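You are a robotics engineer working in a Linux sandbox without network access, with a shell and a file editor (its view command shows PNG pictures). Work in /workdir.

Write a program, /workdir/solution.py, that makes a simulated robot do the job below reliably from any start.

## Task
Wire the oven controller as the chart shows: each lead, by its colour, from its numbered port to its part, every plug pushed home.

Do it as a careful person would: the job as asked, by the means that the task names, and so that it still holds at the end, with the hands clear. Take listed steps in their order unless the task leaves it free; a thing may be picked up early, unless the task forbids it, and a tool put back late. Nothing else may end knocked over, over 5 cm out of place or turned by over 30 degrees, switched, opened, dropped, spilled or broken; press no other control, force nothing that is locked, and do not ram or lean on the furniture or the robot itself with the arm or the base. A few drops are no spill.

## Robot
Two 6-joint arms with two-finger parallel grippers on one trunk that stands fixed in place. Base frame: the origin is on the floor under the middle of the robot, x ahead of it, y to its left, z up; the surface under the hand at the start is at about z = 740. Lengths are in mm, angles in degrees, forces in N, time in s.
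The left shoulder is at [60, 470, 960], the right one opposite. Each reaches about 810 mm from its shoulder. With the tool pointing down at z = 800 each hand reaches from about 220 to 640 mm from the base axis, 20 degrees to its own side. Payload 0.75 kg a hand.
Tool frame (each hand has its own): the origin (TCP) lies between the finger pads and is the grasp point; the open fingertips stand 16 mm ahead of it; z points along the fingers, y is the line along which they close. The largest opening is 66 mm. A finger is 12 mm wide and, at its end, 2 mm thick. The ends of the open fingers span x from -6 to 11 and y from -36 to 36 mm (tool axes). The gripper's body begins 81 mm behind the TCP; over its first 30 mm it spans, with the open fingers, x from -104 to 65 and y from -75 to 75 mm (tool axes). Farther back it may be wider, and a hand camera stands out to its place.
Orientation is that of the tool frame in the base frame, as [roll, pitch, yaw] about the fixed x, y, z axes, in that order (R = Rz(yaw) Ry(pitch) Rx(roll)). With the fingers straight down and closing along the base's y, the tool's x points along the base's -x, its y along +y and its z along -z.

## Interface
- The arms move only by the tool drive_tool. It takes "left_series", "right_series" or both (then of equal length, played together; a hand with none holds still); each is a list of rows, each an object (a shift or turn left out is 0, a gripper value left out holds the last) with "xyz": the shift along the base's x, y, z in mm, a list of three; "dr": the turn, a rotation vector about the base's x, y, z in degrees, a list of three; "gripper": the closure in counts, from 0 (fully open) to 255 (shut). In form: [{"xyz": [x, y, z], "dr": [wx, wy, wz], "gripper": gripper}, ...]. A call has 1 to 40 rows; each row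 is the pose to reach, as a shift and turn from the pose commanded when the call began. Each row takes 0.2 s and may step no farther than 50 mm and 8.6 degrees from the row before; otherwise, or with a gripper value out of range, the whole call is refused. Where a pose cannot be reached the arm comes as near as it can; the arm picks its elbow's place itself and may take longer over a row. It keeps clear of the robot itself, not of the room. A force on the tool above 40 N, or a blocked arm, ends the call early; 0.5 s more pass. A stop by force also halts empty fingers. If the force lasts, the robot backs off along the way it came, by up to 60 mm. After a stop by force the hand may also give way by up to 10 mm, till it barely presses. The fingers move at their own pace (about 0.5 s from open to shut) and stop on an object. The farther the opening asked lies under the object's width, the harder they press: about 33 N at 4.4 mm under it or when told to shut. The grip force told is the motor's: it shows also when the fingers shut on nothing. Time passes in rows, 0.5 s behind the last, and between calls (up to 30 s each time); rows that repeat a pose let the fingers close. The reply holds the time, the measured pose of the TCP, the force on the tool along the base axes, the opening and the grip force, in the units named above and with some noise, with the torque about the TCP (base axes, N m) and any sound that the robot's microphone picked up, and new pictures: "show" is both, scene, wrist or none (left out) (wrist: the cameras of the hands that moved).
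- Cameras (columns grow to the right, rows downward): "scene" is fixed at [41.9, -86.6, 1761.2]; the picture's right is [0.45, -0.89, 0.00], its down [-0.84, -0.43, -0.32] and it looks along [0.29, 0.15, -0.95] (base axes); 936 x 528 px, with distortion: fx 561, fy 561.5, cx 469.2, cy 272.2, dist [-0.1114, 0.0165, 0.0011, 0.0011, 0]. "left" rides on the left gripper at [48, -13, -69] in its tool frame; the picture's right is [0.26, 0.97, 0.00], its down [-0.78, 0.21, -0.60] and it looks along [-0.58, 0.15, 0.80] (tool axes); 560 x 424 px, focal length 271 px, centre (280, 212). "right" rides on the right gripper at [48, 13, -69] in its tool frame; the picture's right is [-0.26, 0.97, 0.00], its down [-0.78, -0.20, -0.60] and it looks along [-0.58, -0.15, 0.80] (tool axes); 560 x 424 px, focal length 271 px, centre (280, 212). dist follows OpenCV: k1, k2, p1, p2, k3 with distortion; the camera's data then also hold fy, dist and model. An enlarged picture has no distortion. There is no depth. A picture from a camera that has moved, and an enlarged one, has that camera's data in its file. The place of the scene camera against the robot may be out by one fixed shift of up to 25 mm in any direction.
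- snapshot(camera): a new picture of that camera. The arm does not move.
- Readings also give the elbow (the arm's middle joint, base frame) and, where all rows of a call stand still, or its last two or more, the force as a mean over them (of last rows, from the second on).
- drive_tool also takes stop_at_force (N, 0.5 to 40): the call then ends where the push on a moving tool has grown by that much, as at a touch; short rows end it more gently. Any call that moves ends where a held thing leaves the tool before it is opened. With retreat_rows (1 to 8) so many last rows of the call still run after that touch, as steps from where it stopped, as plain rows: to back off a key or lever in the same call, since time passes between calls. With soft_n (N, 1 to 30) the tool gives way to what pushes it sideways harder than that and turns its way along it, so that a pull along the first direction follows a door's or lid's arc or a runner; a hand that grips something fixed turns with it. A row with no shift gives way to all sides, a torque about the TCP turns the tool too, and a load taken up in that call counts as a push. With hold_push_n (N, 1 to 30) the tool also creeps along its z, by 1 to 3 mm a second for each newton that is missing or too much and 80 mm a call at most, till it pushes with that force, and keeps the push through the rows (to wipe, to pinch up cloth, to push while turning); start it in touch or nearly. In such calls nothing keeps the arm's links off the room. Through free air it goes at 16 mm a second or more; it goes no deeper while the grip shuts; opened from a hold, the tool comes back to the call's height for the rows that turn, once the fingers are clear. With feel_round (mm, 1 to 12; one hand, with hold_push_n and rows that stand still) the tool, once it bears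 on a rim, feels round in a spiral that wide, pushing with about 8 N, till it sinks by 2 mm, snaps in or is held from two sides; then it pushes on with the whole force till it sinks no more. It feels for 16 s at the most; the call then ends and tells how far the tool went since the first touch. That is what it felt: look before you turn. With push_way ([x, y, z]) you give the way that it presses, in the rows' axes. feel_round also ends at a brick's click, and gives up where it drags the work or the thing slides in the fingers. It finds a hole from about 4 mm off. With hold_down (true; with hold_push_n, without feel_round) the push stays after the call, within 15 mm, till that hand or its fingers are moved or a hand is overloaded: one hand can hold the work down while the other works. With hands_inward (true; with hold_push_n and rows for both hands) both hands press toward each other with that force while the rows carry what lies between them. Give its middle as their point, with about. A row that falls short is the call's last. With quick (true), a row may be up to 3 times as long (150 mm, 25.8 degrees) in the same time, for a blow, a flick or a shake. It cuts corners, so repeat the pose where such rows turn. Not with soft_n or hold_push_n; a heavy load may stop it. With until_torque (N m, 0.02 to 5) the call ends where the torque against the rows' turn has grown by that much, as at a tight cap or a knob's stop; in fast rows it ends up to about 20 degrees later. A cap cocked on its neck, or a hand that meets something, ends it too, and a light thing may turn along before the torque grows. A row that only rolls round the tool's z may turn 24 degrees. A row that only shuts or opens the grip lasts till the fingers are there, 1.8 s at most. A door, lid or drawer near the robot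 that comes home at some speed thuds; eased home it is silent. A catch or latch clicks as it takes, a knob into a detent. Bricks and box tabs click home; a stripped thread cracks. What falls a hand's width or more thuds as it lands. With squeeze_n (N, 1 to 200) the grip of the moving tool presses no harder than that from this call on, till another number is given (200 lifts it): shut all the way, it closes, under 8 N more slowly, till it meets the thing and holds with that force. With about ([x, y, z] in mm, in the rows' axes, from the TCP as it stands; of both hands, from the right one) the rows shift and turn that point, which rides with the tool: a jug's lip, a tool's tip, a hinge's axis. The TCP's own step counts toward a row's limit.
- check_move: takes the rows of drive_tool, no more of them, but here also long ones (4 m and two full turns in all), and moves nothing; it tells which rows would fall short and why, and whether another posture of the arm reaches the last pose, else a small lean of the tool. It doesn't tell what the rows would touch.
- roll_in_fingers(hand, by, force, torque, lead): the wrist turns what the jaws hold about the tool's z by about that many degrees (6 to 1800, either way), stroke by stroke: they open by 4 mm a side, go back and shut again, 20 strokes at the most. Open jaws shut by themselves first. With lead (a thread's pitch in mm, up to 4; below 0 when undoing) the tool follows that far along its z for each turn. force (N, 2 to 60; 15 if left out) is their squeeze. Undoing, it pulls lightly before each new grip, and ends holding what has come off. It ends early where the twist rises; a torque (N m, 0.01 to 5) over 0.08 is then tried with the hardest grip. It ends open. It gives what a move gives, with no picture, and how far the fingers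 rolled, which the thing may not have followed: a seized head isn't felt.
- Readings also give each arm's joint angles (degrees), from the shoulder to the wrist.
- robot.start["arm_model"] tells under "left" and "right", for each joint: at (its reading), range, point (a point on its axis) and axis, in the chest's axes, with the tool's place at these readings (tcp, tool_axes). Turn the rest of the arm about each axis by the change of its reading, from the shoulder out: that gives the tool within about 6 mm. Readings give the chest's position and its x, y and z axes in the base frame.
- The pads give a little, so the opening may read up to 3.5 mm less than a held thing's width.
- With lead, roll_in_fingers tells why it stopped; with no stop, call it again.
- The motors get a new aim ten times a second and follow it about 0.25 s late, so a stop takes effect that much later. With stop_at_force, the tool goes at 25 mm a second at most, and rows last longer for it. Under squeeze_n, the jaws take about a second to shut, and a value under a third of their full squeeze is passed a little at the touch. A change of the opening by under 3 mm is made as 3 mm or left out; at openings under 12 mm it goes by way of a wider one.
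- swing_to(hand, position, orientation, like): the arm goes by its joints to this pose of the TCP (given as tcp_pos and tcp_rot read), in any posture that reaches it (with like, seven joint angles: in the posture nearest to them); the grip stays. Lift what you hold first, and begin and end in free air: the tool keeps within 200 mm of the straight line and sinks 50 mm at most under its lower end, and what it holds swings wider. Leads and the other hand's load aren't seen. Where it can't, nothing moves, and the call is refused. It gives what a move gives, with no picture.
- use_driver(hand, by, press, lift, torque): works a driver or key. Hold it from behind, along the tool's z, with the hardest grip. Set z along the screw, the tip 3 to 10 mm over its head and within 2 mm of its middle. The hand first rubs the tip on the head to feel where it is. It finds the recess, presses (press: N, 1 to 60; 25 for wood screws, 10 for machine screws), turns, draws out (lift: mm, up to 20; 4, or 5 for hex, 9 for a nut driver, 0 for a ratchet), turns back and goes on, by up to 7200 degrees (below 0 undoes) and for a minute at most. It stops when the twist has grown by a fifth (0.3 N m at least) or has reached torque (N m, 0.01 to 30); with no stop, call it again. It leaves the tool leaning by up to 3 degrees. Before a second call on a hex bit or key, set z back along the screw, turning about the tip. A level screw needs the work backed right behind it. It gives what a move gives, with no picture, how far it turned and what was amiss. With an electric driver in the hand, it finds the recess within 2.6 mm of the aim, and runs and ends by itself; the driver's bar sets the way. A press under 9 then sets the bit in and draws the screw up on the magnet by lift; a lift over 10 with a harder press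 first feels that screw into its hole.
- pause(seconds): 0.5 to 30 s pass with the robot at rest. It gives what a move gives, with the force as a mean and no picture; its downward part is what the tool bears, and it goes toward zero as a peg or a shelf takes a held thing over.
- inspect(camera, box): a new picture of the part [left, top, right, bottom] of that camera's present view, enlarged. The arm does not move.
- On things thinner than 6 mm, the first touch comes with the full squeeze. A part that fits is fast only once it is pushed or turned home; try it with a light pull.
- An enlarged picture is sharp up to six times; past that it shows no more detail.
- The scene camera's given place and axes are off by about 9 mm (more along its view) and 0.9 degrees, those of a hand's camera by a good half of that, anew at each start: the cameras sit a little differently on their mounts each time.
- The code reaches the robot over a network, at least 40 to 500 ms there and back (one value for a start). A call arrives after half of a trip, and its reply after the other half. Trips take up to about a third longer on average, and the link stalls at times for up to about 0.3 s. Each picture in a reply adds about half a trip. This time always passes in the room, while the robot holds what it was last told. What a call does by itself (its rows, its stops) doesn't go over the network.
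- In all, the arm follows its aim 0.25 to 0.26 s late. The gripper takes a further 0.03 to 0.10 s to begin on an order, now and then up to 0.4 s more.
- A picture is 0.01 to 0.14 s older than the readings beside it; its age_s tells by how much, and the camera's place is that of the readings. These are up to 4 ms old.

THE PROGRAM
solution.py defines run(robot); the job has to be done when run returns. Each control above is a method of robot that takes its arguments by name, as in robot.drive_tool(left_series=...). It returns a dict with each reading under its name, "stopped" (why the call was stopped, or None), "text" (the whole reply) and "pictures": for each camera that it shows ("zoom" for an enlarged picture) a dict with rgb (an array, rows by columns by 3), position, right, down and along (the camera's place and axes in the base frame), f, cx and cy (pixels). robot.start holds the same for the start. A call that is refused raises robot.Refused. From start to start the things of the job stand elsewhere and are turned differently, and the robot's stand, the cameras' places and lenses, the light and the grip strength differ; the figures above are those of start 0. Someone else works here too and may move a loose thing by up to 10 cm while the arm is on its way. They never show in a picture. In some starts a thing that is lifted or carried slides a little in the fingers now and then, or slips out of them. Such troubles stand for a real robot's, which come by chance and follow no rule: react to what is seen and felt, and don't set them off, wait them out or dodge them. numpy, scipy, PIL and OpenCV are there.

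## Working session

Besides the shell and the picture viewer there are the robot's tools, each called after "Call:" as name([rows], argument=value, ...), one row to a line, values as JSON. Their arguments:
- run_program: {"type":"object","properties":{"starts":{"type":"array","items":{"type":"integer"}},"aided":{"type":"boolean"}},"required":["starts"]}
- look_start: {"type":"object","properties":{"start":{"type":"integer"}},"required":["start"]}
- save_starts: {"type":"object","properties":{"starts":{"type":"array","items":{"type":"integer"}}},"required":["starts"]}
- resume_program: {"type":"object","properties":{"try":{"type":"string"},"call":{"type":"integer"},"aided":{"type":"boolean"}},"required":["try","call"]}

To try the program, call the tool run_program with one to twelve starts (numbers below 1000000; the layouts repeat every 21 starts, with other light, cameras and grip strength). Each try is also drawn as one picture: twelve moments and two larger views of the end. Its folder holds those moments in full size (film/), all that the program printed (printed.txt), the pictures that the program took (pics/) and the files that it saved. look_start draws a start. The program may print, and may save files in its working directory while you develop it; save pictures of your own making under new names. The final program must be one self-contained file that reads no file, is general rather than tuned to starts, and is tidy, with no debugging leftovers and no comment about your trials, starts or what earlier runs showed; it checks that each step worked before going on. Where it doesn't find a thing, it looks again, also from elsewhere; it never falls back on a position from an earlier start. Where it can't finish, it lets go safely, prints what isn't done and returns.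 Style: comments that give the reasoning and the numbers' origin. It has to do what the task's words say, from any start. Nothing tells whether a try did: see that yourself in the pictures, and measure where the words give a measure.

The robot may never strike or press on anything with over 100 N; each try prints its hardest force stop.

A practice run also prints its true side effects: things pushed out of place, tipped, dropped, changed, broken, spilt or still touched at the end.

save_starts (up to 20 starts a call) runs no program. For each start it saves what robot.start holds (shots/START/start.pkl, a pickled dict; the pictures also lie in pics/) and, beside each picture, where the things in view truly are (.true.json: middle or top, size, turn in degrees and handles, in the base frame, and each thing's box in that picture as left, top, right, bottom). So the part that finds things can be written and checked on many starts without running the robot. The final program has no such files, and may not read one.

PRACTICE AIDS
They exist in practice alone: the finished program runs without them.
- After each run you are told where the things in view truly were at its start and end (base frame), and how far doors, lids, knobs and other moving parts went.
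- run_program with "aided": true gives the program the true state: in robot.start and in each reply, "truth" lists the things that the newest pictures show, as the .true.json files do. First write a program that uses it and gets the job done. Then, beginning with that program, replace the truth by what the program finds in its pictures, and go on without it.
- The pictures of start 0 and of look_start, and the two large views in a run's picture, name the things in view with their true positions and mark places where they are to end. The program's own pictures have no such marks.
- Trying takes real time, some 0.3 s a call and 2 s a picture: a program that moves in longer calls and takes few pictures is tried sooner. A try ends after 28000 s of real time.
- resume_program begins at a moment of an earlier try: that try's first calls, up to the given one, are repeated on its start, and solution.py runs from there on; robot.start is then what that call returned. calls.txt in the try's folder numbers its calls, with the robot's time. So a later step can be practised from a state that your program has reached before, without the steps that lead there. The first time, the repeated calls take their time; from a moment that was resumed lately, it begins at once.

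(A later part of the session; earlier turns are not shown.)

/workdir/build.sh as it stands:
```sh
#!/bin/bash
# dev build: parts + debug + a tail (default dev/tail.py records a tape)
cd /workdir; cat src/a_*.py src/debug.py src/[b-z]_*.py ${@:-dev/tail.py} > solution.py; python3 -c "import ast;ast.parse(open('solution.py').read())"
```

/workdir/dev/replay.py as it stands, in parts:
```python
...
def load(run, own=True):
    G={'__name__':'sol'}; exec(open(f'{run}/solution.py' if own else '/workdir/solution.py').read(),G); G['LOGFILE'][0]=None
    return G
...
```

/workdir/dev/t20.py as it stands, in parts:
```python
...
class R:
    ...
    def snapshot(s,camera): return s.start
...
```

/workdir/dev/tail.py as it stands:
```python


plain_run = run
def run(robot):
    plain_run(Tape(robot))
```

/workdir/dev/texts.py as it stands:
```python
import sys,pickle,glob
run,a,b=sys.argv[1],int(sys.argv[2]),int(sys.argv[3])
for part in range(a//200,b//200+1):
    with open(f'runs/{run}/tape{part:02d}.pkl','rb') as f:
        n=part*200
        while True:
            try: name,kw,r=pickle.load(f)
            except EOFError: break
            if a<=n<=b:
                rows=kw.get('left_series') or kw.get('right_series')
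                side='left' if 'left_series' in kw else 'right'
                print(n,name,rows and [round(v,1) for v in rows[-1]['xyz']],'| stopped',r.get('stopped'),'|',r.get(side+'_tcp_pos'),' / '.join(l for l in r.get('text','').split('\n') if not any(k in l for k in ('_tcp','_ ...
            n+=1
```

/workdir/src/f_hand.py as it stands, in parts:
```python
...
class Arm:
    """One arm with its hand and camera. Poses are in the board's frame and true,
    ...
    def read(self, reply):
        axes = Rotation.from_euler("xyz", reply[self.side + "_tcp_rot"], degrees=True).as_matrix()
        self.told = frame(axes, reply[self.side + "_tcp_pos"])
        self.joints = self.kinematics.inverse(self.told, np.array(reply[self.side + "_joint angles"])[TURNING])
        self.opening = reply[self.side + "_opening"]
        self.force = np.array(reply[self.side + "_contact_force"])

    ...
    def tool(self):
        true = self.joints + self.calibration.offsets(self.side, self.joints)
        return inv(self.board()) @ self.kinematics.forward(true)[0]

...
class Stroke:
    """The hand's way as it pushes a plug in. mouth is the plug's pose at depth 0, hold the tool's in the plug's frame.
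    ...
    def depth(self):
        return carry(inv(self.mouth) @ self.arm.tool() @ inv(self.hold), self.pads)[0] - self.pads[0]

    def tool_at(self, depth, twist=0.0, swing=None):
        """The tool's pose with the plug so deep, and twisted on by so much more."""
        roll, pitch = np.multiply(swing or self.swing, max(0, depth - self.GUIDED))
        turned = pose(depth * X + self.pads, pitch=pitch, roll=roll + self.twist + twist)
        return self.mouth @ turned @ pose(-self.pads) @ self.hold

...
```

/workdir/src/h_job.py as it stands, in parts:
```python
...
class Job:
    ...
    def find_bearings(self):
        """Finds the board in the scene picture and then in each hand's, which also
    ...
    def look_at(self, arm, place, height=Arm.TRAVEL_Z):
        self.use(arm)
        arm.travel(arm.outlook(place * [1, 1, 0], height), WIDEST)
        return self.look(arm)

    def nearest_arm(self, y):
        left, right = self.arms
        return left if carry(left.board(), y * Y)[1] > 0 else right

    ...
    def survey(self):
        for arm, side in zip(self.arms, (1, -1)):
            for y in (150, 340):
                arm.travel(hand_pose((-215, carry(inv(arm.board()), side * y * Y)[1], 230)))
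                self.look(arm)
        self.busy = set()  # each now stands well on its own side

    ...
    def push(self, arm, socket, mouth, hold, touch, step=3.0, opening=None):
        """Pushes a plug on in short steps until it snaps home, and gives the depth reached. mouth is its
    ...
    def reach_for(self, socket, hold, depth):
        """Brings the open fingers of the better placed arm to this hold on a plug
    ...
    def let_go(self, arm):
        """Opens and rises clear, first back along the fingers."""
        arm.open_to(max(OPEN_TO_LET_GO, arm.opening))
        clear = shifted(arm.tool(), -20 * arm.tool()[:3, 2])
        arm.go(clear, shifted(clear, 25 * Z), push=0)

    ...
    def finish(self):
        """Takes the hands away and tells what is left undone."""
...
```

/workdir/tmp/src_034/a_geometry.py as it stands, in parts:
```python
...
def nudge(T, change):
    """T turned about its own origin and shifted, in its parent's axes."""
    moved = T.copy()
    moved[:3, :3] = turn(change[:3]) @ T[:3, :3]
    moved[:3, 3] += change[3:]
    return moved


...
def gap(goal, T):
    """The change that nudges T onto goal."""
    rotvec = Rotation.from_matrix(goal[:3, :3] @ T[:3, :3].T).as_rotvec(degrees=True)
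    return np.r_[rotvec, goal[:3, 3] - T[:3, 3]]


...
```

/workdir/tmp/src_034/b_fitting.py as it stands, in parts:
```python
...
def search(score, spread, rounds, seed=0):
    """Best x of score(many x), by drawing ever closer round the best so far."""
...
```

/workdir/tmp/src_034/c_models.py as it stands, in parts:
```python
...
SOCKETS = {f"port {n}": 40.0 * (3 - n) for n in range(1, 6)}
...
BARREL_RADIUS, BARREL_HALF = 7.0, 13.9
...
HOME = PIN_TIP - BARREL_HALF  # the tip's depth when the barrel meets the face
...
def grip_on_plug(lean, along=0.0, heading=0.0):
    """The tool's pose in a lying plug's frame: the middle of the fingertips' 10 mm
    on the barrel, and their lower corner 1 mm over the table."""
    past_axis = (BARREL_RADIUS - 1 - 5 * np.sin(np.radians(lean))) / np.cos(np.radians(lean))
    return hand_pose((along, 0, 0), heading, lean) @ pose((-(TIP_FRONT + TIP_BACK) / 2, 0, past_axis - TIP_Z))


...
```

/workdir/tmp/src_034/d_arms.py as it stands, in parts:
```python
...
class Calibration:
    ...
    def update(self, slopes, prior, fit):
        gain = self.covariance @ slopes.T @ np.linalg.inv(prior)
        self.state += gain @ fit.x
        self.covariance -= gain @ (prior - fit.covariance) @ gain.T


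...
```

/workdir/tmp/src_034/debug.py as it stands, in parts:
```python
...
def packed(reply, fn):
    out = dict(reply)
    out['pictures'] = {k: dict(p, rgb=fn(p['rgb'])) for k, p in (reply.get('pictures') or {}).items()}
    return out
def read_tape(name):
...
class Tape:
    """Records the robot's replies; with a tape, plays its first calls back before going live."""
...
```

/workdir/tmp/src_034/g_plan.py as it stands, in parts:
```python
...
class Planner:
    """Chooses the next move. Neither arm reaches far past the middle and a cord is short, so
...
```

```bash
cd /workdir && ./build.sh; for r in 155 152 156; do echo == $r; grep -n "stopped" runs/034_start$r/log.txt | cut -d: -f1 | while read n; do sed -n "$((n-7)),$((n+2))p" runs/034_start$r/log.txt | grep "PUSH\|stopped" | cut -c1-170; c=$(sed -n "${n}p" runs/034_start$r/log.txt | sed 's/^\[\([0-9]*\).*/\1/'); python3 dev/texts.py 034_start$r $c $c | grep -o "limit at [0-9]* N" | head -1; done; done
```

```text
== 155
[1022 1294s] PUSH 13.27 [27.08  2.28 -2.67] -1.5 None [-17.5  -0.1  12.9]
[1023 1295s] PUSH 17.44 [27.17  2.65 -3.05] -3.0 None [-19.4  -1.   12.8]
[1024 1296s] PUSH 22.13 [27.08  3.38 -3.5 ] -4.5 None [-25.9  -0.4  14.4]
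[1025 1297s] send left 2 [-36.82 313.31  47.69] q [ 18.  26. 116.   5.   9.  10.] lag [-1.86 -1.07 -1.96  2.02 -3.23 -2.08] F [ 0.5 -0.7  1.7] 7.6 stopped in row 2 (left 
[1025 1297s] PUSH 27.03 [27.43  1.35 -3.74] -6.0 snap [ 0.5 -0.7  1.7]
limit at 48 N
[1050 1326s] PUSH 23.69 [29.37  2.79 -4.84] 4.5 None [-15.9  10.   -1.1]
[1051 1327s] PUSH 28.65 [29.58  3.4  -4.98] 6.0 None [-30.1   1.3  14.1]
[1052 1328s] PUSH 33.2 [29.82  3.76 -5.17] 7.5 None [-33.4   0.1  15.1]
[1053 1328s] send right 3 [-34.94 -80.55  46.58] q [39. 45. 81. 17. 22. 35.] lag [-6.95 -1.45 -1.2   4.06 -4.56 -5.48] F [-5.5 -4.2  2.5] 13.7 stopped in row 2 (right han
[1053 1328s] PUSH 37.72 [28.73  4.75 -3.83] 9.0 None [-5.5 -4.2  2.5]
limit at 71 N
== 152
[630 820s] PUSH 22.92 [20.58 -0.26 -1.  ] -6.0 None [-16.5 -11.8  -1.3]
[631 821s] PUSH 26.59 [20.77 -0.42 -1.13] -7.5 None [-19.8 -11.    0. ]
[632 822s] PUSH 29.96 [21.29 -0.31 -1.45] -9.0 None [-22.5 -11.9   0.2]
[633 823s] send left 3 [-24.84   4.24  52.15] q [ 51.  45.  81. -30.  25.  84.] lag [-5.76 -3.19 -0.37 -1.66 -2.42  0.48] F [2.4 1.5 0. ] 12.8 stopped in row 3 (left hand
[633 823s] PUSH 32.94 [24.6   0.15  0.93] -10.5 None [2.4 1.5 0. ]
limit at 40 N
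[649 842s] PUSH 17.73 [22.22 -1.45 -3.1 ] -3.0 None [-13.1 -11.9  -0.8]
[650 843s] PUSH 22.16 [22.45 -1.36 -2.99] -4.5 None [-15.9 -12.5  -3. ]
[651 844s] PUSH 26.69 [22.66 -1.36 -3.08] -6.0 None [-19.1 -11.8  -0.8]
[652 846s] send left 3 [-41.87   2.02  47.88] q [ 50.  44.  81. -12.  26.  66.] lag [-6.43 -3.88 -0.35 -0.47 -3.83 -1.38] F [-0.8  1.7  0.7] 8.4 stopped in row 3 (left ha
[652 846s] PUSH 31.24 [22.11 -2.27 -2.97] -7.5 None [-0.8  1.7  0.7]
limit at 52 N
[666 866s] PUSH 6.34 [23.07  2.56 -3.71] 0.0 None [-8.2  3.6  4.8]
[667 867s] PUSH 14.03 [23.5   2.7  -5.07] 1.5 None [-10.   13.2  -2.4]
[668 868s] PUSH 21.91 [23.79  3.01 -5.19] 3.0 None [-18.4  11.4  -1. ]
[669 869s] send right 3 [-40.94  -1.46  45.46] q [ 54.  49.  73. -18.  25.  67.] lag [-6.44 -3.64 -0.53 -1.36 -2.58 -0.2 ] F [-0.6 -1.1  1.2] 13.0 stopped in row 3 (right
[669 869s] PUSH 29.96 [23.37  3.56 -5.05] 4.5 None [-0.6 -1.1  1.2]
limit at 62 N
[954 1233s] PUSH 14.6 [20.33 -0.02 -0.93] 0.0 None [-22.9   5.6   8.9]
[955 1234s] PUSH 17.92 [20.98 -0.11 -1.02] -1.5 None [-11.  -14.1  -2.2]
[956 1235s] PUSH 20.74 [21.25 -0.14 -1.1 ] -3.0 None [-12.4 -14.6  -0.9]
[957 1236s] send left 3 [-23.02 -34.62  53.28] q [ 53.  50.  69. -24.  31.  79.] lag [-4.69 -1.95 -0.08 -3.22 -1.78  2.26] F [-1.   2.   0.3] 12.3 stopped in row 3 (left 
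[957 1236s] PUSH 24.01 [24.8   0.78  0.29] -3.0 None [-1.   2.   0.3]
limit at 40 N
[1156 1501s] PUSH 18.39 [23.41  0.18 -0.64] -4.5 None [ -5.8 -14.9  -7.4]
[1157 1502s] PUSH 18.63 [27.21  0.36  0.  ] -4.5 None [-28.3  10.9   2.8]
[1158 1503s] PUSH 17.68 [31.21  0.13 -0.25] -4.5 snap [-25.1   6.2   4.5]
[1159 1504s] send left 2 [-15.94  42.23  52.73] q [ 49.  44.  81. -30.  33.  78.] lag [-4.16 -2.08 -0.83 -2.51 -1.74  0.2 ] F [-0.4  1.1  1. ] 12.3 stopped in row 2 (left
limit at 40 N
== 156
[1127 1624s] PUSH 15.44 [28.6   0.73 -2.92] -3.0 None [-23.6  -2.9  13.9]
[1128 1625s] PUSH 19.95 [29.13  1.16 -3.26] -4.5 None [-26.8  -2.7  16.4]
[1129 1627s] PUSH 24.1 [29.2   1.58 -3.46] -6.0 None [-31.5  -0.2  17.6]
[1130 1628s] send left 2 [-36.64 310.92  47.47] q [  7.  24. 119. -11.  10.  15.] lag [ 0.14 -1.4  -1.95 -4.04 -1.99  4.35] F [-2.7  1.3 -0.4] 8.6 stopped in row 2 (left 
[1130 1628s] PUSH 28.82 [27.67  0.8  -4.12] -7.5 None [-2.7  1.3 -0.4]
limit at 56 N
```

```bash
cd /workdir && grep -n "swing\|seat" runs/034_start152/log.txt | awk -F'[][ ]' '$2>=600 && $2<=700' ; grep -n "swing\|seat" runs/034_start155/log.txt | awk -F'[][ ]' '$2>=1010';  grep -n "swing\|seat" runs/034_start156/log.txt | awk -F'[][ ]' '$2>=1110'
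```

```text
1592:[612 802s] swing (-0.25, 0) 22.49
1666:[637 829s] seat port 3 5.71
1673:[640 833s] swing (0, 0.42) 19.61
1717:[656 851s] seat port 3 5.46
1726:[660 860s] swing (0, 0.42) 19.18
1762:[673 875s] seat port 3 5.26
1771:[677 883s] swing (0, 0.42) 19.61
1806:[692 900s] seat port 3 -0.16
2649:[1011 1282s] seat FONTE 1.49
2656:[1014 1286s] swing (-0.25, 0.42) 14.18
2696:[1029 1301s] seat FONTE -0.26
2706:[1032 1306s] seat ALARME 0.01
2707:[1032 1306s] seat FAISCA None
2717:[1034 1308s] seat FAISCA -0.07
2718:[1034 1308s] seat GAS None
2727:[1036 1310s] seat GAS -0.22
2730:[1036 1310s] seat port 5 2.31
2737:[1039 1315s] swing (0.25, 0.2) 16.69
2788:[1057 1334s] seat port 5 0.41
2791:[1057 1334s] seat port 4 -0.01
2803:[1060 1341s] seat port 3 0.4
2806:[1060 1341s] seat port 2 -0.27
2807:[1060 1341s] seat port 1 None
2818:[1062 1344s] seat port 1 0.16
2821:[1062 1344s] seat SONDA -0.52
2830:[1064 1346s] seat FONTE -0.12
2876:[1111 1603s] seat port 5 -0.27
2879:[1111 1603s] seat port 4 -0.24
2880:[1111 1603s] seat port 3 None
2894:[1113 1606s] seat port 3 0.16
2897:[1113 1606s] seat port 2 -0.08
2900:[1113 1606s] seat port 1 -0.73
2909:[1115 1609s] seat SONDA -0.21
2912:[1115 1609s] seat FONTE 0.93
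2919:[1118 1614s] swing (0, 0.42) 23.13
2961:[1134 1633s] seat FONTE -0.36
```

```bash
cd /workdir && cat > dev/x_press.py <<'EOF'


def run(robot):
    import re
    first = packed(read_tape(f'/workdir/runs/034_start155/tape00.pkl')[0][2], lambda b: cv2.imdecode(b, 1))
    t = Tape(robot)
    start = dict(first); start.update({k: v for k, v in t.start.items() if k != 'pictures'}); start['pictures'] = {}
    for cam in ('scene', 'left', 'right'):
        r = t.snapshot(camera=cam); start['pictures'][cam] = r['pictures'][cam]
        start.update({k: v for k, v in r.items() if k != 'pictures'})
    t.start = start
    job = Job(t)
    job.find_bearings()
    job.chart = {"blue": ("port 1", "GAS"), "green": ("port 2", "FONTE"), "red": ("port 3", "FAISCA"), "yellow": ("port 4", "SONDA"), "white": ("port 5", "ALARME")}
    job.wired.update({s: c for c, ss in job.chart.items() for s in ss})
    job.survey()
    job.planner = Planner(job.arms, job.table, job.chart, job.wired)
    plain = Stroke.go_to
    rows = []
    def go_to(self, depth, force=None, twisting=False):
        r = plain(self, depth, force, twisting)
        m = re.search(r'limit at (\d+) N', r['text'])
        if force is not None: rows.append((force, self.arm.opening, self.depth(), *(self.arm.tool() - self.tool_at(self.depth()))[1:3, 3], int(m[1]) if m else 0))
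        return r
    Stroke.go_to = go_to
    for socket in ('port 5', 'port 3', 'port 4', 'FONTE', 'ALARME', 'port 1'):
        for opening in (7.7, 5.5, 3.3):
            rows.clear()
            hold = grip_on_plug(18, -BARREL_HALF - 5)
            job.look_at(job.nearest_arm(SOCKETS[socket]), np.array([-55, SOCKETS[socket], 0]), 105)
            arm, mouth = job.reach_for(socket, hold, HOME - 1 - 14)
            job.push(arm, socket, mouth, hold, HOME - 1, 4, opening)
            job.let_go(arm)
            R = np.array(rows)
            print(socket, arm.side, opening, 'force', R[-1, 0].round(), 'open', R[[0, -2, -1], 1].round(1), 'depth', R[[0, -2], 2].round(1), 'y', R[[0, -2], 3].round(1), 'z', R[[0, -2], 4].round(1), 'stop', R[-1, 5])
    job.finish()
EOF
./build.sh dev/x_press.py; tail -2 runs/034_start155/calls.txt
```

```text
1064 1346.6 s snapshot
1065 1348.8 s drive_tool
```

Call:
resume_program(try="034_start155", call=1060)

```text
start 155: the program ran to its end; ended at 1763 s after 356 calls; force stops 15, the hardest at 71 N; side effects: none; picture: runs/037_start155/film.png
truly, at the start (base frame, mm): red lead middle [282.0, 313.0, 742.0]; red plug middle [412.0, 324.0, 747.0], turned -97.0 degrees; red plug middle [406.0, 272.0, 747.0], turned -97.0 degrees; white lead middle [366.0, 175.0, 743.0]; white plug middle [493.0, 137.0, 747.0], turned -118.0 degrees; white plug middle [468.0, 91.0, 747.0], turned -118.0 degrees; blue lead middle [337.0, -44.0, 743.0]; blue plug middle [449.0, 24.0, 747.0], turned -70.0 degrees; blue plug middle [466.0, -25.0, 747.0], turned -70.0 degrees; yellow lead middle [360.0, -188.0, 743.0]; yellow plug middle [486.0, -147.0, 747.0], turned -83.0 degrees; yellow plug middle [493.0, -197.0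, 747.0], turned -88.0 degrees; green lead middle [379.0, -246.0, 744.0]; green plug middle [509.0, -251.0, 747.0], turned -103.0 degrees; green plug middle [497.0, -302.0, 747.0], turned -102.0 degrees
truly, at the end (base frame, mm): red lead middle [433.0, -131.0, 757.0]; red plug middle [541.0, 20.0, 780.0], turned -90.0 degrees; red plug middle [541.0, -280.0, 780.0], turned -90.0 degrees; white lead middle [453.0, -215.0, 769.0]; white plug middle [541.0, -375.0, 780.0], turned -90.0 degrees; white plug middle [541.0, -60.0, 780.0], turned -90.0 degrees; blue lead middle [428.0, -38.0, 755.0]; blue plug middle [541.0, 100.0, 780.0], turned -90.0 degrees; blue plug middle [541.0, -175.0, 780.0], turned -90.0 degrees; yellow lead middle [417.0, 89.0, 756.0]; yellow plug middle [541.0, 205.0, 780.0], turned -90.0 degrees; yellow plug middle [541.0, -20.0, 780.0], turned -90.0 degrees; green lead middle [426.0, 192.0, 757.0]; green plug middle [541.0, 330.0, 780.0], turned -90.0 degrees; green plug middle [541.0, 60.0, 780.0], turned -90.0 degrees
port 5 right 7.7 force 30.0 open [ 7.6  8.4 11.4] depth [26.9 28.8] y [0.1 1.5] z [-2.8 -5. ] stop 50.0
port 5 right 5.5 force 30.0 open [6.5 6.8 7.6] depth [25.7 28.6] y [0.9 2.6] z [-4.1 -5.1] stop 58.0
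port 5 right 3.3 force 26.0 open [6.1 6.1 6.1] depth [26.1 28.4] y [1.4 2.4] z [-6. -6.] stop 50.0
port 3 left 7.7 force 23.0 open [8.4 8.7 8.7] depth [26.3 30.4] y [0.3 0.2] z [-5.8 -4.6] stop 0.0
port 3 left 5.5 force 23.0 open [5.3 5.3 5.7] depth [25.1 25.8] y [-0.8 -0.2] z [-3.  -3.5] stop 0.0
port 3 left 3.3 force 25.0 open [6.1 6.5 6.5] depth [25.6 29. ] y [-0.4 -0.1] z [-3.7 -3.9] stop 40.0
port 4 right 7.7 force 27.0 open [7.2 7.2 7.6] depth [26.7 27.6] y [1.1 2. ] z [-2. -3.] stop 0.0
port 4 right 5.5 force 24.0 open [6.5 7.2 6.8] depth [24.8 28.6] y [1.2 2.7] z [-3.5 -6. ] stop 0.0
port 4 right 3.3 force 22.0 open [6.5 6.5 6.5] depth [26.3 28.1] y [1.5 2.1] z [-1.2 -2.8] stop 0.0
FONTE left 7.7 force 37.0 open [8.7 9.1 9.1] depth [27.8 30.1] y [0.3 1.8] z [-1.2 -2.7] stop 49.0
FONTE left 5.5 force 29.0 open [5.7 6.8 6.8] depth [26.7 29.9] y [0.3 1.8] z [-1.7 -2.7] stop 54.0
FONTE left 3.3 force 30.0 open [6.1 6.5 6.5] depth [27.2 29.7] y [0.6 2. ] z [-0.9 -2.1] stop 52.0
ALARME right 7.7 force 39.0 open [7.2 7.2 7.2] depth [27.  28.7] y [0.5 0.4] z [-1.6 -3.2] stop 61.0
ALARME right 5.5 force 36.0 open [6.8 6.8 6.8] depth [27.1 28.5] y [0.9 0.9] z [-1.4 -3.8] stop 61.0
ALARME right 3.3 force 31.0 open [6.5 6.1 6.1] depth [26.2 28.4] y [0.5 0.9] z [-1.1 -3.6] stop 61.0
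port 1 left 7.7 force 24.0 open [ 8.7 10.3  9.5] depth [27.9 30.4] y [-0.9 -0.3] z [-1.9 -5.4] stop 60.0
port 1 left 5.5 force 21.0 open [5.7 6.5 6.8] depth [25.6 28.6] y [-0.3  0.4] z [-1.9 -1.9] stop 46.0
port 1 left 3.3 force 22.0 open [6.1 6.1 6.5] depth [26.4 28.5] y [-1.   0.5] z [-1.8 -2.6] stop 56.0
Not done: no plug is known to be home in port 1, port 2, port 3, port 4, port 5, FONTE, SONDA, GAS, FAISCA, ALARME.
```

```bash
cd /workdir && grep "PUSH\|swing" runs/037_start155/log.txt | cut -c1-110 | sed -n '24,75p'; grep -h "heard" runs/037_start155/log.txt | grep -o "heard.*" | sort | uniq -c
```

```text
[69 1419s] PUSH 16.72 [28.18  2.06 -6.07] 3.0 None [-2.2 16.5 -7.6]
[70 1420s] PUSH 21.12 [28.37  2.43 -6.05] 4.5 None [-9.  14.6 -6.3]
[71 1422s] PUSH 25.69 [27.75  2.79 -6.3 ] 6.0 None [-4.1 -3.7  4.8]
[79 1435s] swing (0, 0.42) 19.0
[84 1440s] PUSH 0.0 [26.25  0.3  -5.81] 0.0 None [ 7.5 -9.8  0. ]
[85 1441s] PUSH 3.55 [29.14  0.56 -4.48] 0.0 None [ 4.4 -9.6 -0.2]
[86 1442s] PUSH 4.88 [29.7   0.29 -4.46] 0.0 None [-0.3 -8.   2.1]
[87 1443s] PUSH 9.02 [29.76  0.42 -4.47] 0.0 None [-17.4   9.3   0.9]
[88 1444s] PUSH 13.75 [30.28  0.16 -4.52] -1.5 None [ -0.2 -22.2  -8.1]
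[89 1445s] PUSH 17.92 [30.45  0.15 -4.57] -3.0 None [ -3.8 -21.7  -8.6]
[90 1447s] PUSH 22.52 [30.1  -1.71 -5.47] -4.5 None [ 5.1 -8.   0.2]
[97 1457s] swing (0, 0.42) 18.99
[102 1462s] PUSH 0.0 [25.06 -0.84 -3.01] 0.0 None [ 1.4 -3.9  4.2]
[103 1463s] PUSH 4.6 [25.12 -0.6  -3.22] 0.0 None [-3.  -2.3  3.6]
[104 1464s] PUSH 9.33 [25.19 -0.36 -3.33] 0.0 None [-17.7  10.4   2.7]
[105 1465s] PUSH 14.05 [25.61 -0.3  -3.5 ] -1.5 None [ -1.2 -20.2  -5.1]
[106 1466s] PUSH 18.34 [25.79 -0.16 -3.46] -3.0 None [ -5.1 -20.6  -5.9]
[107 1468s] PUSH 22.93 [27.65 -1.89 -4.24] -4.5 None [  7.8 -11.7   2.2]
[114 1478s] swing (0, 0.42) 19.0
[119 1484s] PUSH 0.0 [25.63 -0.44 -3.67] 0.0 None [ 1.9 -4.   4.8]
[120 1484s] PUSH 5.02 [25.73 -0.24 -3.67] 0.0 None [-8.1  2.3  4.6]
[121 1486s] PUSH 9.7 [26.33 -0.66 -3.5 ] 0.0 None [-5.7 -6.4  5.1]
[122 1486s] PUSH 13.78 [28.35 -0.29 -3.83] -1.5 None [  2.3 -20.7  -6.6]
[123 1488s] PUSH 16.16 [28.67 -0.26 -3.79] -1.5 None [-16.8  -1.4   4.8]
[124 1488s] PUSH 20.58 [28.98 -0.07 -3.95] -3.0 None [ -5.2 -22.9  -7.4]
[125 1490s] PUSH 25.0 [28.81 -1.39 -4.44] -4.5 None [  7.7 -11.3   1.6]
[133 1504s] swing (0, 0.42) 18.88
[138 1508s] PUSH 0.0 [26.69  1.14 -2.01] 0.0 None [2.9 3.2 5.1]
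[139 1510s] PUSH 3.74 [26.81  1.28 -2.18] 0.0 None [-3.6  0.8  4.9]
[140 1510s] PUSH 8.4 [27.15  1.65 -2.32] 0.0 None [-10.6  -1.6   5.6]
[141 1512s] PUSH 12.79 [27.32  1.62 -2.51] 1.5 None [-0.4 16.9 -4. ]
[142 1512s] PUSH 17.39 [27.6   1.79 -2.68] 3.0 None [-8.  14.6 -2.5]
[143 1514s] PUSH 21.85 [27.65  1.95 -3.01] 4.5 None [-10.9  15.   -3.2]
[144 1515s] PUSH 26.59 [27.05  2.55 -3.29] 6.0 None [-8.9 -9.7  1.8]
[151 1525s] swing (0, 0.42) 18.88
[156 1530s] PUSH 0.0 [24.85  1.22 -3.48] 0.0 None [2.3 5.2 3. ]
[157 1531s] PUSH 4.73 [25.51  1.36 -4.07] 0.0 None [2.8 9.8 2.4]
[158 1532s] PUSH 8.73 [27.15  1.05 -3.78] 0.0 None [-0.7  8.1  2.1]
[159 1533s] PUSH 11.56 [27.59  1.26 -3.8 ] 0.0 None [-20.8  -9.4   0.9]
[160 1534s] PUSH 15.84 [28.06  1.54 -4.33] 1.5 None [ 0.6 21.6 -8.6]
[161 1536s] PUSH 20.08 [28.64  2.72 -5.99] 3.0 None [-14.   25.7 -14.6]
[162 1537s] PUSH 24.17 [27.88  2.77 -5.25] 4.5 None [-12.2 -14.5   1.2]
[169 1547s] swing (0, 0.42) 18.88
[174 1553s] PUSH 0.0 [26.27  1.51 -1.22] 0.0 None [-1.4 -0.3  9.6]
[175 1554s] PUSH 4.51 [26.46  1.62 -1.41] 0.0 None [-9.9 -3.6  7.3]
[176 1555s] PUSH 9.07 [26.97  1.64 -1.5 ] 0.0 None [-16.   -5.7   6.2]
[177 1556s] PUSH 13.27 [27.39  1.73 -2.15] 1.5 None [-0.6 17.1 -4.3]
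[178 1557s] PUSH 17.56 [28.09  2.1  -2.8 ] 3.0 None [-23.6  11.   -8. ]
[179 1558s] PUSH 21.52 [27.66  1.68 -1.94] 4.5 None [-11.3 -12.    2.8]
[187 1570s] swing (0, 0.42) 22.15
[192 1575s] PUSH 0.0 [27.81  0.3  -1.25] 0.0 None [-0.6 -0.6  5.8]
[193 1576s] PUSH 1.72 [28.05 -0.04 -2.02] 0.0 None [-5.3  0.1  8.3]
```

```bash
cd /workdir && python3 dev/texts.py 037_start155 90 90 | cut -c1-600; python3 dev/texts.py 037_start155 144 144 | cut -c1-600; python3 - <<'EOF'
s=open('/workdir/dev/x_press.py').read()
s=s.replace("        r = plain(self, depth, force, twisting)\n","        SLOW[0] = MODE[0] if force is not None else 1\n        r = plain(self, depth, force, twisting)\n        SLOW[0] = 1\n")
s=s.replace("int(m[1]) if m else 0))","int(m[1]) if m else bool(r['stopped']), np.linalg.norm(self.arm.force)))")
s=s.replace("    Stroke.go_to = go_to\n","""    Stroke.go_to = go_to
    SLOW, MODE = [1], [1]
    plain_send = Arm.send
    def send(self, aims, opening=None):
        change = gap(aims[0], self.aim)
        return plain_send(self, [nudge(self.aim, change * k / SLOW[0]) for k in range(1, SLOW[0])] + aims, opening)
    Arm.send = send
""")
s=s.replace("for opening in (7.7, 5.5, 3.3):\n","for opening, MODE[0] in ((5.5, 1), (5.5, 4), (5.5, 10)):\n")
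s=s.replace("print(socket, arm.side, opening,","print(socket, arm.side, MODE, 'read', R[-2, 6].round(),")
open('/workdir/dev/x_press.py','w').write(s)
EOF
./build.sh dev/x_press.py
```

```text
90 drive_tool [41.4, 28.2, 27.7] | stopped stopped in row 3 (left hand): the arm was blocked (hand on something outside); the commanded pose is now the measured one | [500.0, 5.8, 791.1] left joints allow a turn about the tool's z of: [240.0, -110.0] / stops so far: 6, the hardest at 71 N / stopped in row 3 (left hand): the arm was blocked (hand on something outside); the commanded pose is now the measured one
144 drive_tool [47.4, -33.8, 31.6] | stopped stopped in row 3 (right hand): the arm was blocked (hand on something outside); the commanded pose is now the measured one | [512.7, -30.7, 786.7] right joints allow a turn about the tool's z of: [110.0, -230.0] / stops so far: 9, the hardest at 71 N / stopped in row 3 (right hand): the arm was blocked (hand on something outside); the commanded pose is now the measured one
```

Call:
resume_program(try="034_start155", call=1060)

```text
start 155: the program ran to its end; ended at 1862 s after 357 calls; force stops 13, the hardest at 71 N; side effects: none; picture: runs/038_start155/film.png
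truly, at the start (base frame, mm): red lead middle [282.0, 313.0, 742.0]; red plug middle [412.0, 324.0, 747.0], turned -97.0 degrees; red plug middle [406.0, 272.0, 747.0], turned -97.0 degrees; white lead middle [366.0, 175.0, 743.0]; white plug middle [493.0, 137.0, 747.0], turned -118.0 degrees; white plug middle [468.0, 91.0, 747.0], turned -118.0 degrees; blue lead middle [337.0, -44.0, 743.0]; blue plug middle [449.0, 24.0, 747.0], turned -70.0 degrees; blue plug middle [466.0, -25.0, 747.0], turned -70.0 degrees; yellow lead middle [360.0, -188.0, 743.0]; yellow plug middle [486.0, -147.0, 747.0], turned -83.0 degrees; yellow plug middle [493.0, -197.0, 747.0], turned -88.0 degrees; green lead middle [379.0, -246.0, 744.0]; green plug middle [509.0, -251.0, 747.0], turned -103.0 degrees; green plug middle [497.0, -302.0, 747.0], turned -102.0 degrees
truly, at the end (base frame, mm): red lead middle [432.0, -131.0, 757.0]; red plug middle [541.0, 20.0, 780.0], turned -90.0 degrees; red plug middle [541.0, -280.0, 780.0], turned -90.0 degrees; white lead middle [453.0, -215.0, 769.0]; white plug middle [541.0, -375.0, 780.0], turned -90.0 degrees; white plug middle [541.0, -60.0, 780.0], turned -90.0 degrees; blue lead middle [428.0, -38.0, 755.0]; blue plug middle [541.0, 100.0, 780.0], turned -90.0 degrees; blue plug middle [541.0, -175.0, 780.0], turned -90.0 degrees; yellow lead middle [417.0, 89.0, 756.0]; yellow plug middle [541.0, 205.0, 780.0], turned -90.0 degrees; yellow plug middle [541.0, -20.0, 780.0], turned -91.0 degrees; green lead middle [426.0, 193.0, 757.0]; green plug middle [541.0, 330.0, 780.0], turned -90.0 degrees; green plug middle [541.0, 60.0, 780.0], turned -90.0 degrees
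port 5 right [1] read 32.0 force 37.0 open [6.5 7.2 6.8] depth [24.6 29.3] y [0.7 2.8] z [-3.3 -4.9] stop 71.0
port 5 right [4] read 32.0 force 38.0 open [5.3 6.5 6.1] depth [24.8 29.2] y [1.1 4. ] z [-5.6 -8.1] stop 53.0
port 5 right [10] read 19.0 force 26.0 open [6.5 6.5 6.8] depth [27.2 28.7] y [0.8 2.1] z [-4.4 -5.1] stop 52.0
port 3 left [1] read 21.0 force 23.0 open [5.3 5.3 5.7] depth [24.6 25.4] y [-0.9 -0.9] z [-4.7 -5.3] stop 1.0
port 3 left [4] read 20.0 force 23.0 open [6.1 6.8 6.5] depth [24.7 29.4] y [-0.9 -1.2] z [-4.3 -5. ] stop 1.0
port 3 left [10] read 20.0 force 20.0 open [6.5 6.8 6.8] depth [25.7 28.2] y [-1.3 -0.4] z [-2.2 -2.7] stop 48.0
port 4 right [1] read 19.0 force 23.0 open [5.3 5.3 6.1] depth [24.7 25.6] y [1.2 2.6] z [-3.5 -4.6] stop 1.0
port 4 right [4] read 30.0 force 25.0 open [6.5 7.2 6.8] depth [26.2 29.2] y [0.9 3.2] z [-3.2 -6.6] stop 1.0
port 4 right [10] read 29.0 force 22.0 open [5.7 5.7 6.1] depth [25.8 27.2] y [1.4 3. ] z [-3.4 -3.8] stop 1.0
FONTE left [1] read 37.0 force 36.0 open [5.3 6.8 7.2] depth [25.5 30.7] y [-0.  2.] z [-3.3 -4.6] stop 50.0
FONTE left [4] read 35.0 force 34.0 open [6.5 6.8 6.8] depth [26.8 29.9] y [-0.  2.] z [-1.4 -2.3] stop 48.0
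FONTE left [10] read 36.0 force 33.0 open [5.7 6.8 6.8] depth [25.9 30.3] y [0.1 2.2] z [-1.7 -2.4] stop 51.0
ALARME right [1] read 36.0 force 31.0 open [6.8 6.8 6.8] depth [27.5 28.9] y [0.6 0.7] z [-0.9 -2.8] stop 57.0
ALARME right [4] read 36.0 force 35.0 open [6.8 6.8 6.8] depth [26.9 28.7] y [0.6 0.7] z [-1.2 -3.5] stop 53.0
ALARME right [10] read 37.0 force 31.0 open [6.1 6.5 6.5] depth [26.6 28.5] y [0.4 0.7] z [-1.3 -3. ] stop 51.0
port 1 left [1] read 27.0 force 21.0 open [6.5 6.8 6.8] depth [26.9 29. ] y [-1.2  0. ] z [-2.  -3.1] stop 61.0
port 1 left [4] read 26.0 force 19.0 open [5.3 6.5 6.8] depth [25.3 29.4] y [-0.6  0.4] z [-4. -4.] stop 50.0
port 1 left [10] read 29.0 force 21.0 open [6.5 6.8 7.2] depth [26.7 28.6] y [-0.9  0.4] z [-2.3 -2.7] stop 63.0
Not done: no plug is known to be home in port 1, port 2, port 3, port 4, port 5, FONTE, SONDA, GAS, FAISCA, ALARME.
```

```bash
cd /workdir && for c in 86 87 88 89 90 141 142 143 144; do grep "^\[$c .*send" runs/037_start155/log.txt | cut -c1-175; done; python3 dev/texts.py 037_start155 86 90 | cut -c1-100; grep "PUSH\|swing\|send" runs/038_start155/log.txt | awk -F'[][ ]' '$2>=300 && $2<=322' | cut -c1-170
```

```text
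[86 1442s] send left 2 [-34.85   3.09  46.76] q [ 50.  52.  66. -22.  34.  65.] lag [-0.97 -3.17  1.68 -1.91 -1.23  1.2 ] F [-0.3 -8.   2.1] 8.4 
[87 1443s] send left 2 [-34.81   3.22  46.75] q [ 50.  52.  66. -22.  34.  65.] lag [-1.66 -3.21  1.45 -2.52 -1.36  1.9 ] F [-17.4   9.3   0.9] 8.4 
[88 1444s] send left 2 [-34.31   3.25  46.61] q [ 50.  51.  67. -22.  32.  65.] lag [-2.83 -5.41  1.33 -2.71 -1.45  1.46] F [ -0.2 -22.2  -8.1] 8.7 
[89 1445s] send left 2 [-34.2    3.54  46.47] q [ 50.  51.  69. -21.  29.  65.] lag [-3.64 -5.51  1.21 -2.69 -1.78  1.23] F [ -3.8 -21.7  -8.6] 8.7 
[90 1447s] send left 3 [-34.49   1.97  45.48] q [ 49.  51.  69. -20.  28.  64.] lag [-4.58 -6.11  2.02 -3.11 -2.93  1.18] F [ 5.1 -8.   0.2] 8.7 stopped in row 3 (left hand): 
[141 1512s] send right 2 [-37.06 -41.49  48.66] q [ 46.  52.  65. -11.  37.  61.] lag [-3.04 -4.34  0.17  0.56 -1.51 -1.69] F [-0.4 16.9 -4. ] 7.2 
[142 1512s] send right 2 [-36.8  -41.61  48.4 ] q [ 46.  51.  66. -11.  35.  61.] lag [-3.86 -4.58  0.19  0.73 -2.   -2.11] F [-8.  14.6 -2.5] 7.2 
[143 1514s] send right 2 [-36.84 -41.74  47.98] q [ 46.  51.  68. -10.  33.  61.] lag [-4.7  -4.64 -0.29  1.36 -1.88 -2.85] F [-10.9  15.   -3.2] 7.2 
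[144 1515s] send right 3 [-37.29 -41.43  47.61] q [45. 51. 68. -8. 32. 58.] lag [-5.44 -5.1   0.46  0.29 -3.49 -1.81] F [-8.9 -9.7  1.8] 7.6 stopped in row 3 (right hand): the
86 drive_tool [4.4, 1.1, 0.9] | stopped None | [500.6, 6.9, 792.3] left joints allow a turn about th
87 drive_tool [7.4, 4.8, 2.6] | stopped None | [500.6, 7.0, 792.3] left joints allow a turn about th
88 drive_tool [12.9, 5.5, 25.7] | stopped None | [500.7, 7.0, 792.2] left joints allow a turn about 
89 drive_tool [6.6, 5.4, 2.5] | stopped None | [500.4, 7.2, 792.1] left joints allow a turn about th
90 drive_tool [41.4, 28.2, 27.7] | stopped stopped in row 3 (left hand): the arm was blocked (hand o
[300 1774s] send right 11 [ -36.01 -395.49   48.59] q [ 11.  26. 115.  -1.  14.  17.] lag [-2.   -5.27 -2.16  2.24  1.17 -2.18] F [-26.2   1.5  14.8] 6.1 
[300 1774s] PUSH 21.87 [28.38  0.43 -2.95] 4.5 None [-26.2   1.5  14.8]
[301 1777s] send right 11 [ -35.9  -395.57   48.53] q [ 10.  26. 115.   6.  14.  10.] lag [-2.24 -5.46 -2.42  1.49  0.96 -1.16] F [-35.2   0.7  12.6] 6.5 
[301 1777s] PUSH 26.37 [28.5   0.66 -2.98] 6.0 None [-35.2   0.7  12.6]
[302 1779s] send right 11 [ -36.81 -396.32   49.13] q [ 10.  26. 115.  13.  14.   3.] lag [-2.45 -5.45 -2.84  0.96  0.25 -0.48] F [-9.  -0.5  3.6] 6.5 stopped in row 11 (
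[302 1779s] PUSH 31.02 [27.57  0.21 -2.36] 7.5 None [-9.  -0.5  3.6]
[303 1780s] send right 1 [ -36.52 -395.88   49.44] q [ 10.  26. 115.  13.  14.   3.] lag [-1.06 -5.51 -0.82 -1.5   3.98  1.98] F [-1.  -1.9  1.7] 22.4 
[304 1782s] send right 3 [ -44.97 -398.11   91.92] q [ 10.  19. 117.   9.  19.   7.] lag [-1.15 -6.21 -2.1  -0.05  4.52  0.3 ] F [ 2.7 -1.  -9.4] 22.4 
[305 1784s] send right 9 [-215.26 -584.54  215.08] q [-21.  -9. 121.   4.  70.   1.] lag [-1.52 -3.14 -6.46  0.03  6.29 -0.12] F [ 1.7  0.4 -8.5] 22.4 
[306 1787s] send left 12 [-84.55 114.32 100.04] q [43. 40. 71. -6. 66.  3.] lag [ 0.91 -4.41 -1.25  1.93  2.17  1.08] F [-9.3  9.7  1.6] 66.1 
[308 1790s] send left 11 [-43.63  88.2   82.42] q [ 44.  40.  78. -15.  42.  52.] lag [ 1.49 -4.54  0.16 -0.79  1.19  2.92] F [ 2.4 -1.5  4.7] 22.4 
[310 1792s] send left 2 [-47.46  82.84  52.14] q [ 44.  43.  78. -15.  39.  52.] lag [ 1.61 -4.97  1.07 -0.84  0.42  3.29] F [ 1.7 -0.4  5.3] 22.4 
[310 1792s] swing (0, 0.42) 19.77
[311 1793s] send left 2 [-46.36  81.85  49.18] q [ 45.  43.  79. -17.  37.  54.] lag [ 1.69 -5.23  1.14 -1.76  0.49  3.92] F [ 4.  -3.7  3.7] 22.4 
[312 1794s] send left 2 [-42.45  80.53  49.58] q [ 45.  43.  79. -20.  35.  57.] lag [ 1.62 -5.33  1.23 -2.11  0.53  4.02] F [ 3.5 -3.8  3.3] 22.4 
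[313 1795s] send left 2 [-37.64  81.57  49.44] q [ 45.  44.  80. -23.  34.  60.] lag [ 1.56 -5.26  1.14 -1.4   0.75  3.17] F [ 3.5 -2.9  3.4] 22.4 
[314 1796s] send left 1 [-37.79  81.39  49.24] q [ 45.  44.  80. -23.  34.  60.] lag [ 1.54 -5.24  1.04 -1.33  0.92  3.44] F [0.4 0.8 2.7] 6.5 
[315 1797s] send left 2 [-37.38  80.18  49.48] q [ 46.  44.  80. -25.  33.  62.] lag [ 1.21 -5.42  1.42 -1.79 -0.07  3.14] F [-3.   1.3  6.4] 6.5 
[315 1797s] PUSH 0.0 [26.89 -1.23 -2.03] 0.0 None [-3.   1.3  6.4]
[316 1798s] send left 2 [-37.33  80.42  49.28] q [ 46.  44.  80. -26.  33.  62.] lag [ 0.66 -5.48  1.16 -2.37 -0.2   3.46] F [-9.   2.8  4.8] 6.5 
[316 1798s] PUSH 4.08 [26.97 -0.99 -2.24] 0.0 None [-9.   2.8  4.8]
[317 1799s] send left 2 [-36.39  80.55  49.16] q [ 46.  44.  80. -26.  33.  62.] lag [ 0.07 -5.67  1.01 -2.76 -0.22  3.56] F [-16.3   5.    4.3] 6.8 
[317 1799s] PUSH 8.79 [27.92 -0.86 -2.34] 0.0 None [-16.3   5.    4.3]
[318 1800s] send left 2 [-36.06  81.11  48.57] q [ 45.  43.  82. -26.  30.  63.] lag [-0.81 -7.7   0.51 -2.53  0.04  3.3 ] F [ -3.9 -13.6  -4.2] 6.8 
[318 1800s] PUSH 12.44 [28.37 -0.6  -2.88] -1.5 None [ -3.9 -13.6  -4.2]
[319 1801s] send left 2 [-35.52  82.05  48.3 ] q [ 45.  43.  83. -25.  28.  62.] lag [-1.4  -7.85  0.31 -2.71 -0.19  3.24] F [-20.3 -16.9  -5. ] 6.8 
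[319 1801s] PUSH 16.71 [28.96  0.03 -3.09] -3.0 None [-20.3 -16.9  -5. ]
[320 1802s] send left 2 [-35.91  80.25  47.19] q [ 45.  43.  83. -24.  27.  61.] lag [-2.23 -8.51  1.27 -3.8  -1.82  4.01] F [-0.7 -1.5  0.1] 6.8 stopped in row 2 (left h
[320 1802s] PUSH 20.8 [28.5  -2.07 -4.16] -4.5 None [-0.7 -1.5  0.1]
[321 1803s] send left 1 [-34.73  81.22  47.67] q [ 45.  43.  83. -25.  28.  62.] lag [ 1.44 -6.26  1.04 -1.06  0.78  3.22] F [ 3.7 -4.9 -0.7] 22.0 
[322 1804s] send left 3 [-41.85  86.75  86.23] q [ 45.  37.  85. -23.  31.  60.] lag [ 1.82 -7.12 -0.33 -1.36  1.9   3.39] F [ 5.6 -4.7 -7.9] 22.0 
```

```bash
cd /workdir && cat > dev/t61.py <<'EOF'
import sys,glob,pickle,re
exec(open('src/a_geometry.py').read()); np.set_printoptions(suppress=True,precision=0,linewidth=200)
for RUN in sorted(sum((glob.glob(f'runs/{p}*') for p in sys.argv[1:]),[])):
    n=-1; cmd={}; show=0
    for part in sorted(glob.glob(RUN+'/tape*.pkl')):
        with open(part,'rb') as f:
            while True:
                try: name,kw,r=pickle.load(f)
                except EOFError: break
                n+=1
                if n==0:
                    for s in ('left','right'): cmd[s]=np.array(r[s+'_tcp_pos'])+(0,0,8)
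                if name!='drive_tool': continue
                s='left' if 'left_series' in kw else 'right'
                row=np.array(kw[s+'_series'][-1]['xyz']); cmd[s]=cmd[s]+row
                off=cmd[s]-r[s+'_tcp_pos']
                if np.linalg.norm(off)>58: show=3
                if show>0:
                    show-=1
                    m=re.search(r'limit at (\d+) N',r['text'])
                    print(RUN[5:],n,s[0],'row',row,'off',off,round(np.linalg.norm(off)),'F',np.array(r[s+'_contact_force']),(m[1]+'N' if m else 'blocked') if r['stopped'] else '', 'OOR' if 'out of reach' in r['text'] else '', r.get('heard') or '')
                if r['stopped'] or 'out of reach' in r['text']: cmd[s]=np.array(r[s+'_tcp_pos']); show=0
EOF
python3 dev/t61.py 034_start152 034_start155 034_start149 028_start129 028_start133 | head -90
```

```text
028_start129 507 r row [ 5. -4.  2.] off [ 48. -30.  21.] 60 F [-33.  -3.   6.]   
028_start129 508 r row [ 5. -3.  2.] off [ 53. -33.  23.] 67 F [-36.  -7.   6.]   
028_start129 509 r row [ 5. -4.  2.] off [ 59. -36.  25.] 73 F [-5. -8.  2.] 40N  
028_start129 542 r row [14. -9.  5.] off [ 55. -35.  10.] 66 F [-36.  -4.  10.]   
028_start129 543 r row [ 69. -46.  13.] off [126. -81.  24.] 151 F [-7. -8.  2.] 55N  
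028_start129 558 r row [ 20. -13.   8.] off [ 67. -43.  10.] 81 F [-5. -5.  1.] 50N  
028_start129 611 l row [6. 4. 2.] off [50. 31. 22.] 62 F [-26.  -3.  10.]   
028_start129 612 l row [6. 4. 2.] off [56. 35. 24.] 70 F [-34.   5.  10.]   
028_start129 613 l row [6. 4. 2.] off [59. 39. 26.] 75 F [-31.   1.   5.]   
028_start129 614 l row [58. 44.  6.] off [116.  84.  32.] 147 F [  7. -12.   2.] 40N  
028_start129 635 r row [ 7. -2.  3.] off [ 48. -32.  15.] 59 F [-33.  -7.   2.]   snap
028_start129 636 r row [4. 1. 2.] off [ 53. -30.  18.] 63 F [-7. -8.  0.] 40N  
028_start129 887 l row [5. 4. 2.] off [50. 35.  7.] 62 F [-31.  -1.   9.]   
028_start129 888 l row [5. 4. 2.] off [55. 39.  9.] 68 F [-38.   3.   8.]   
028_start129 889 l row [58. 44.  9.] off [102.  82.  18.] 132 F [ 5. -8.  3.] 40N  snap
028_start133 614 r row [ 6. -4.  2.] off [ 53. -30.  21.] 65 F [ 7. 10.  4.] 40N  
028_start133 968 l row [49. 36.  8.] off [84. 71. 17.] 111 F [ 21. -20.  -6.] 40N  snap
028_start133 1248 l row [46. 32.  6.] off [87. 59. 21.] 107 F [  8. -13.   4.] 40N  
034_start149 605 l row [5. 4. 2.] off [40. 26. 36.] 59 F [-21.  -6.   2.]   
034_start149 606 l row [44. 31. 32.] off [75. 54. 65.] 113 F [-9. 10.  2.] blocked  
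034_start152 630 l row [5. 4. 2.] off [43. 18. 39.] 61 F [-16. -12.  -1.]   
034_start152 631 l row [5. 4. 2.] off [48. 23. 41.] 67 F [-20. -11.   0.]   
034_start152 632 l row [5. 4. 2.] off [52. 26. 44.] 73 F [-22. -12.   0.]   
034_start152 633 l row [53. 35. 29.] off [102.  60.  71.] 138 F [2. 2. 0.] 40N  
034_start152 650 l row [7. 4. 3.] off [45. 24. 30.] 59 F [-16. -12.  -3.]   
034_start152 651 l row [7. 5. 3.] off [52. 29. 33.] 68 F [-19. -12.  -1.]   
034_start152 652 l row [54. 32. 32.] off [106.  61.  65.] 138 F [-1.  2.  1.] 52N  
034_start152 667 r row [20. -6. 27.] off [ 38. -11.  44.] 59 F [-10.  13.  -2.]   
034_start152 668 r row [14. -9.  4.] off [ 52. -21.  48.] 74 F [-18.  11.  -1.]   
034_start152 669 r row [ 61. -38.  31.] off [114. -59.  79.] 151 F [-1. -1.  1.] 62N  
034_start152 957 l row [44. 31.  4.] off [79. 56. 31.] 102 F [-1.  2.  0.] 40N  
034_start155 633 l row [5. 4. 2.] off [40. 16. 41.] 59 F [-15. -11.   1.]   
034_start155 634 l row [5. 5. 2.] off [38. 19. 42.] 59 F [ -7. -16.  -8.]   
034_start155 635 l row [ -6.  -3. -29.] off [27. 17. 14.] 35 F [-14.  -4.   8.]   snap
034_start155 636 l row [14.  8.  3.] off [40. 26. 18.] 51 F [-29.   5.  14.]   
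034_start155 767 r row [ 5. -4.  2.] off [ 37. -17.  41.] 58 F [-10.  14.  -0.]   
034_start155 768 r row [ 5. -4.  2.] off [ 36. -19.  43.] 59 F [-7. 17. -8.]   
034_start155 769 r row [ -6.   2. -27.] off [ 25. -17.  16.] 34 F [-14.   3.   4.]   snap
034_start155 770 r row [13. -3.  7.] off [ 36. -20.  23.] 48 F [-35. -14.   8.]   
034_start155 1049 r row [ 7. -5.  4.] off [ 41. -18.  44.] 63 F [-9. 13. -3.]   
034_start155 1050 r row [ 7. -5.  4.] off [ 48. -23.  48.] 72 F [-16.  10.  -1.]   
034_start155 1051 r row [  3.  -9. -19.] off [ 51. -32.  29.] 67 F [-30.   1.  14.]   
034_start155 1052 r row [ 8. -6.  4.] off [ 58. -38.  33.] 77 F [-33.   0.  15.]   
034_start155 1053 r row [ 59. -47.  22.] off [117. -86.  54.] 155 F [-6. -4.  2.] 71N  
```

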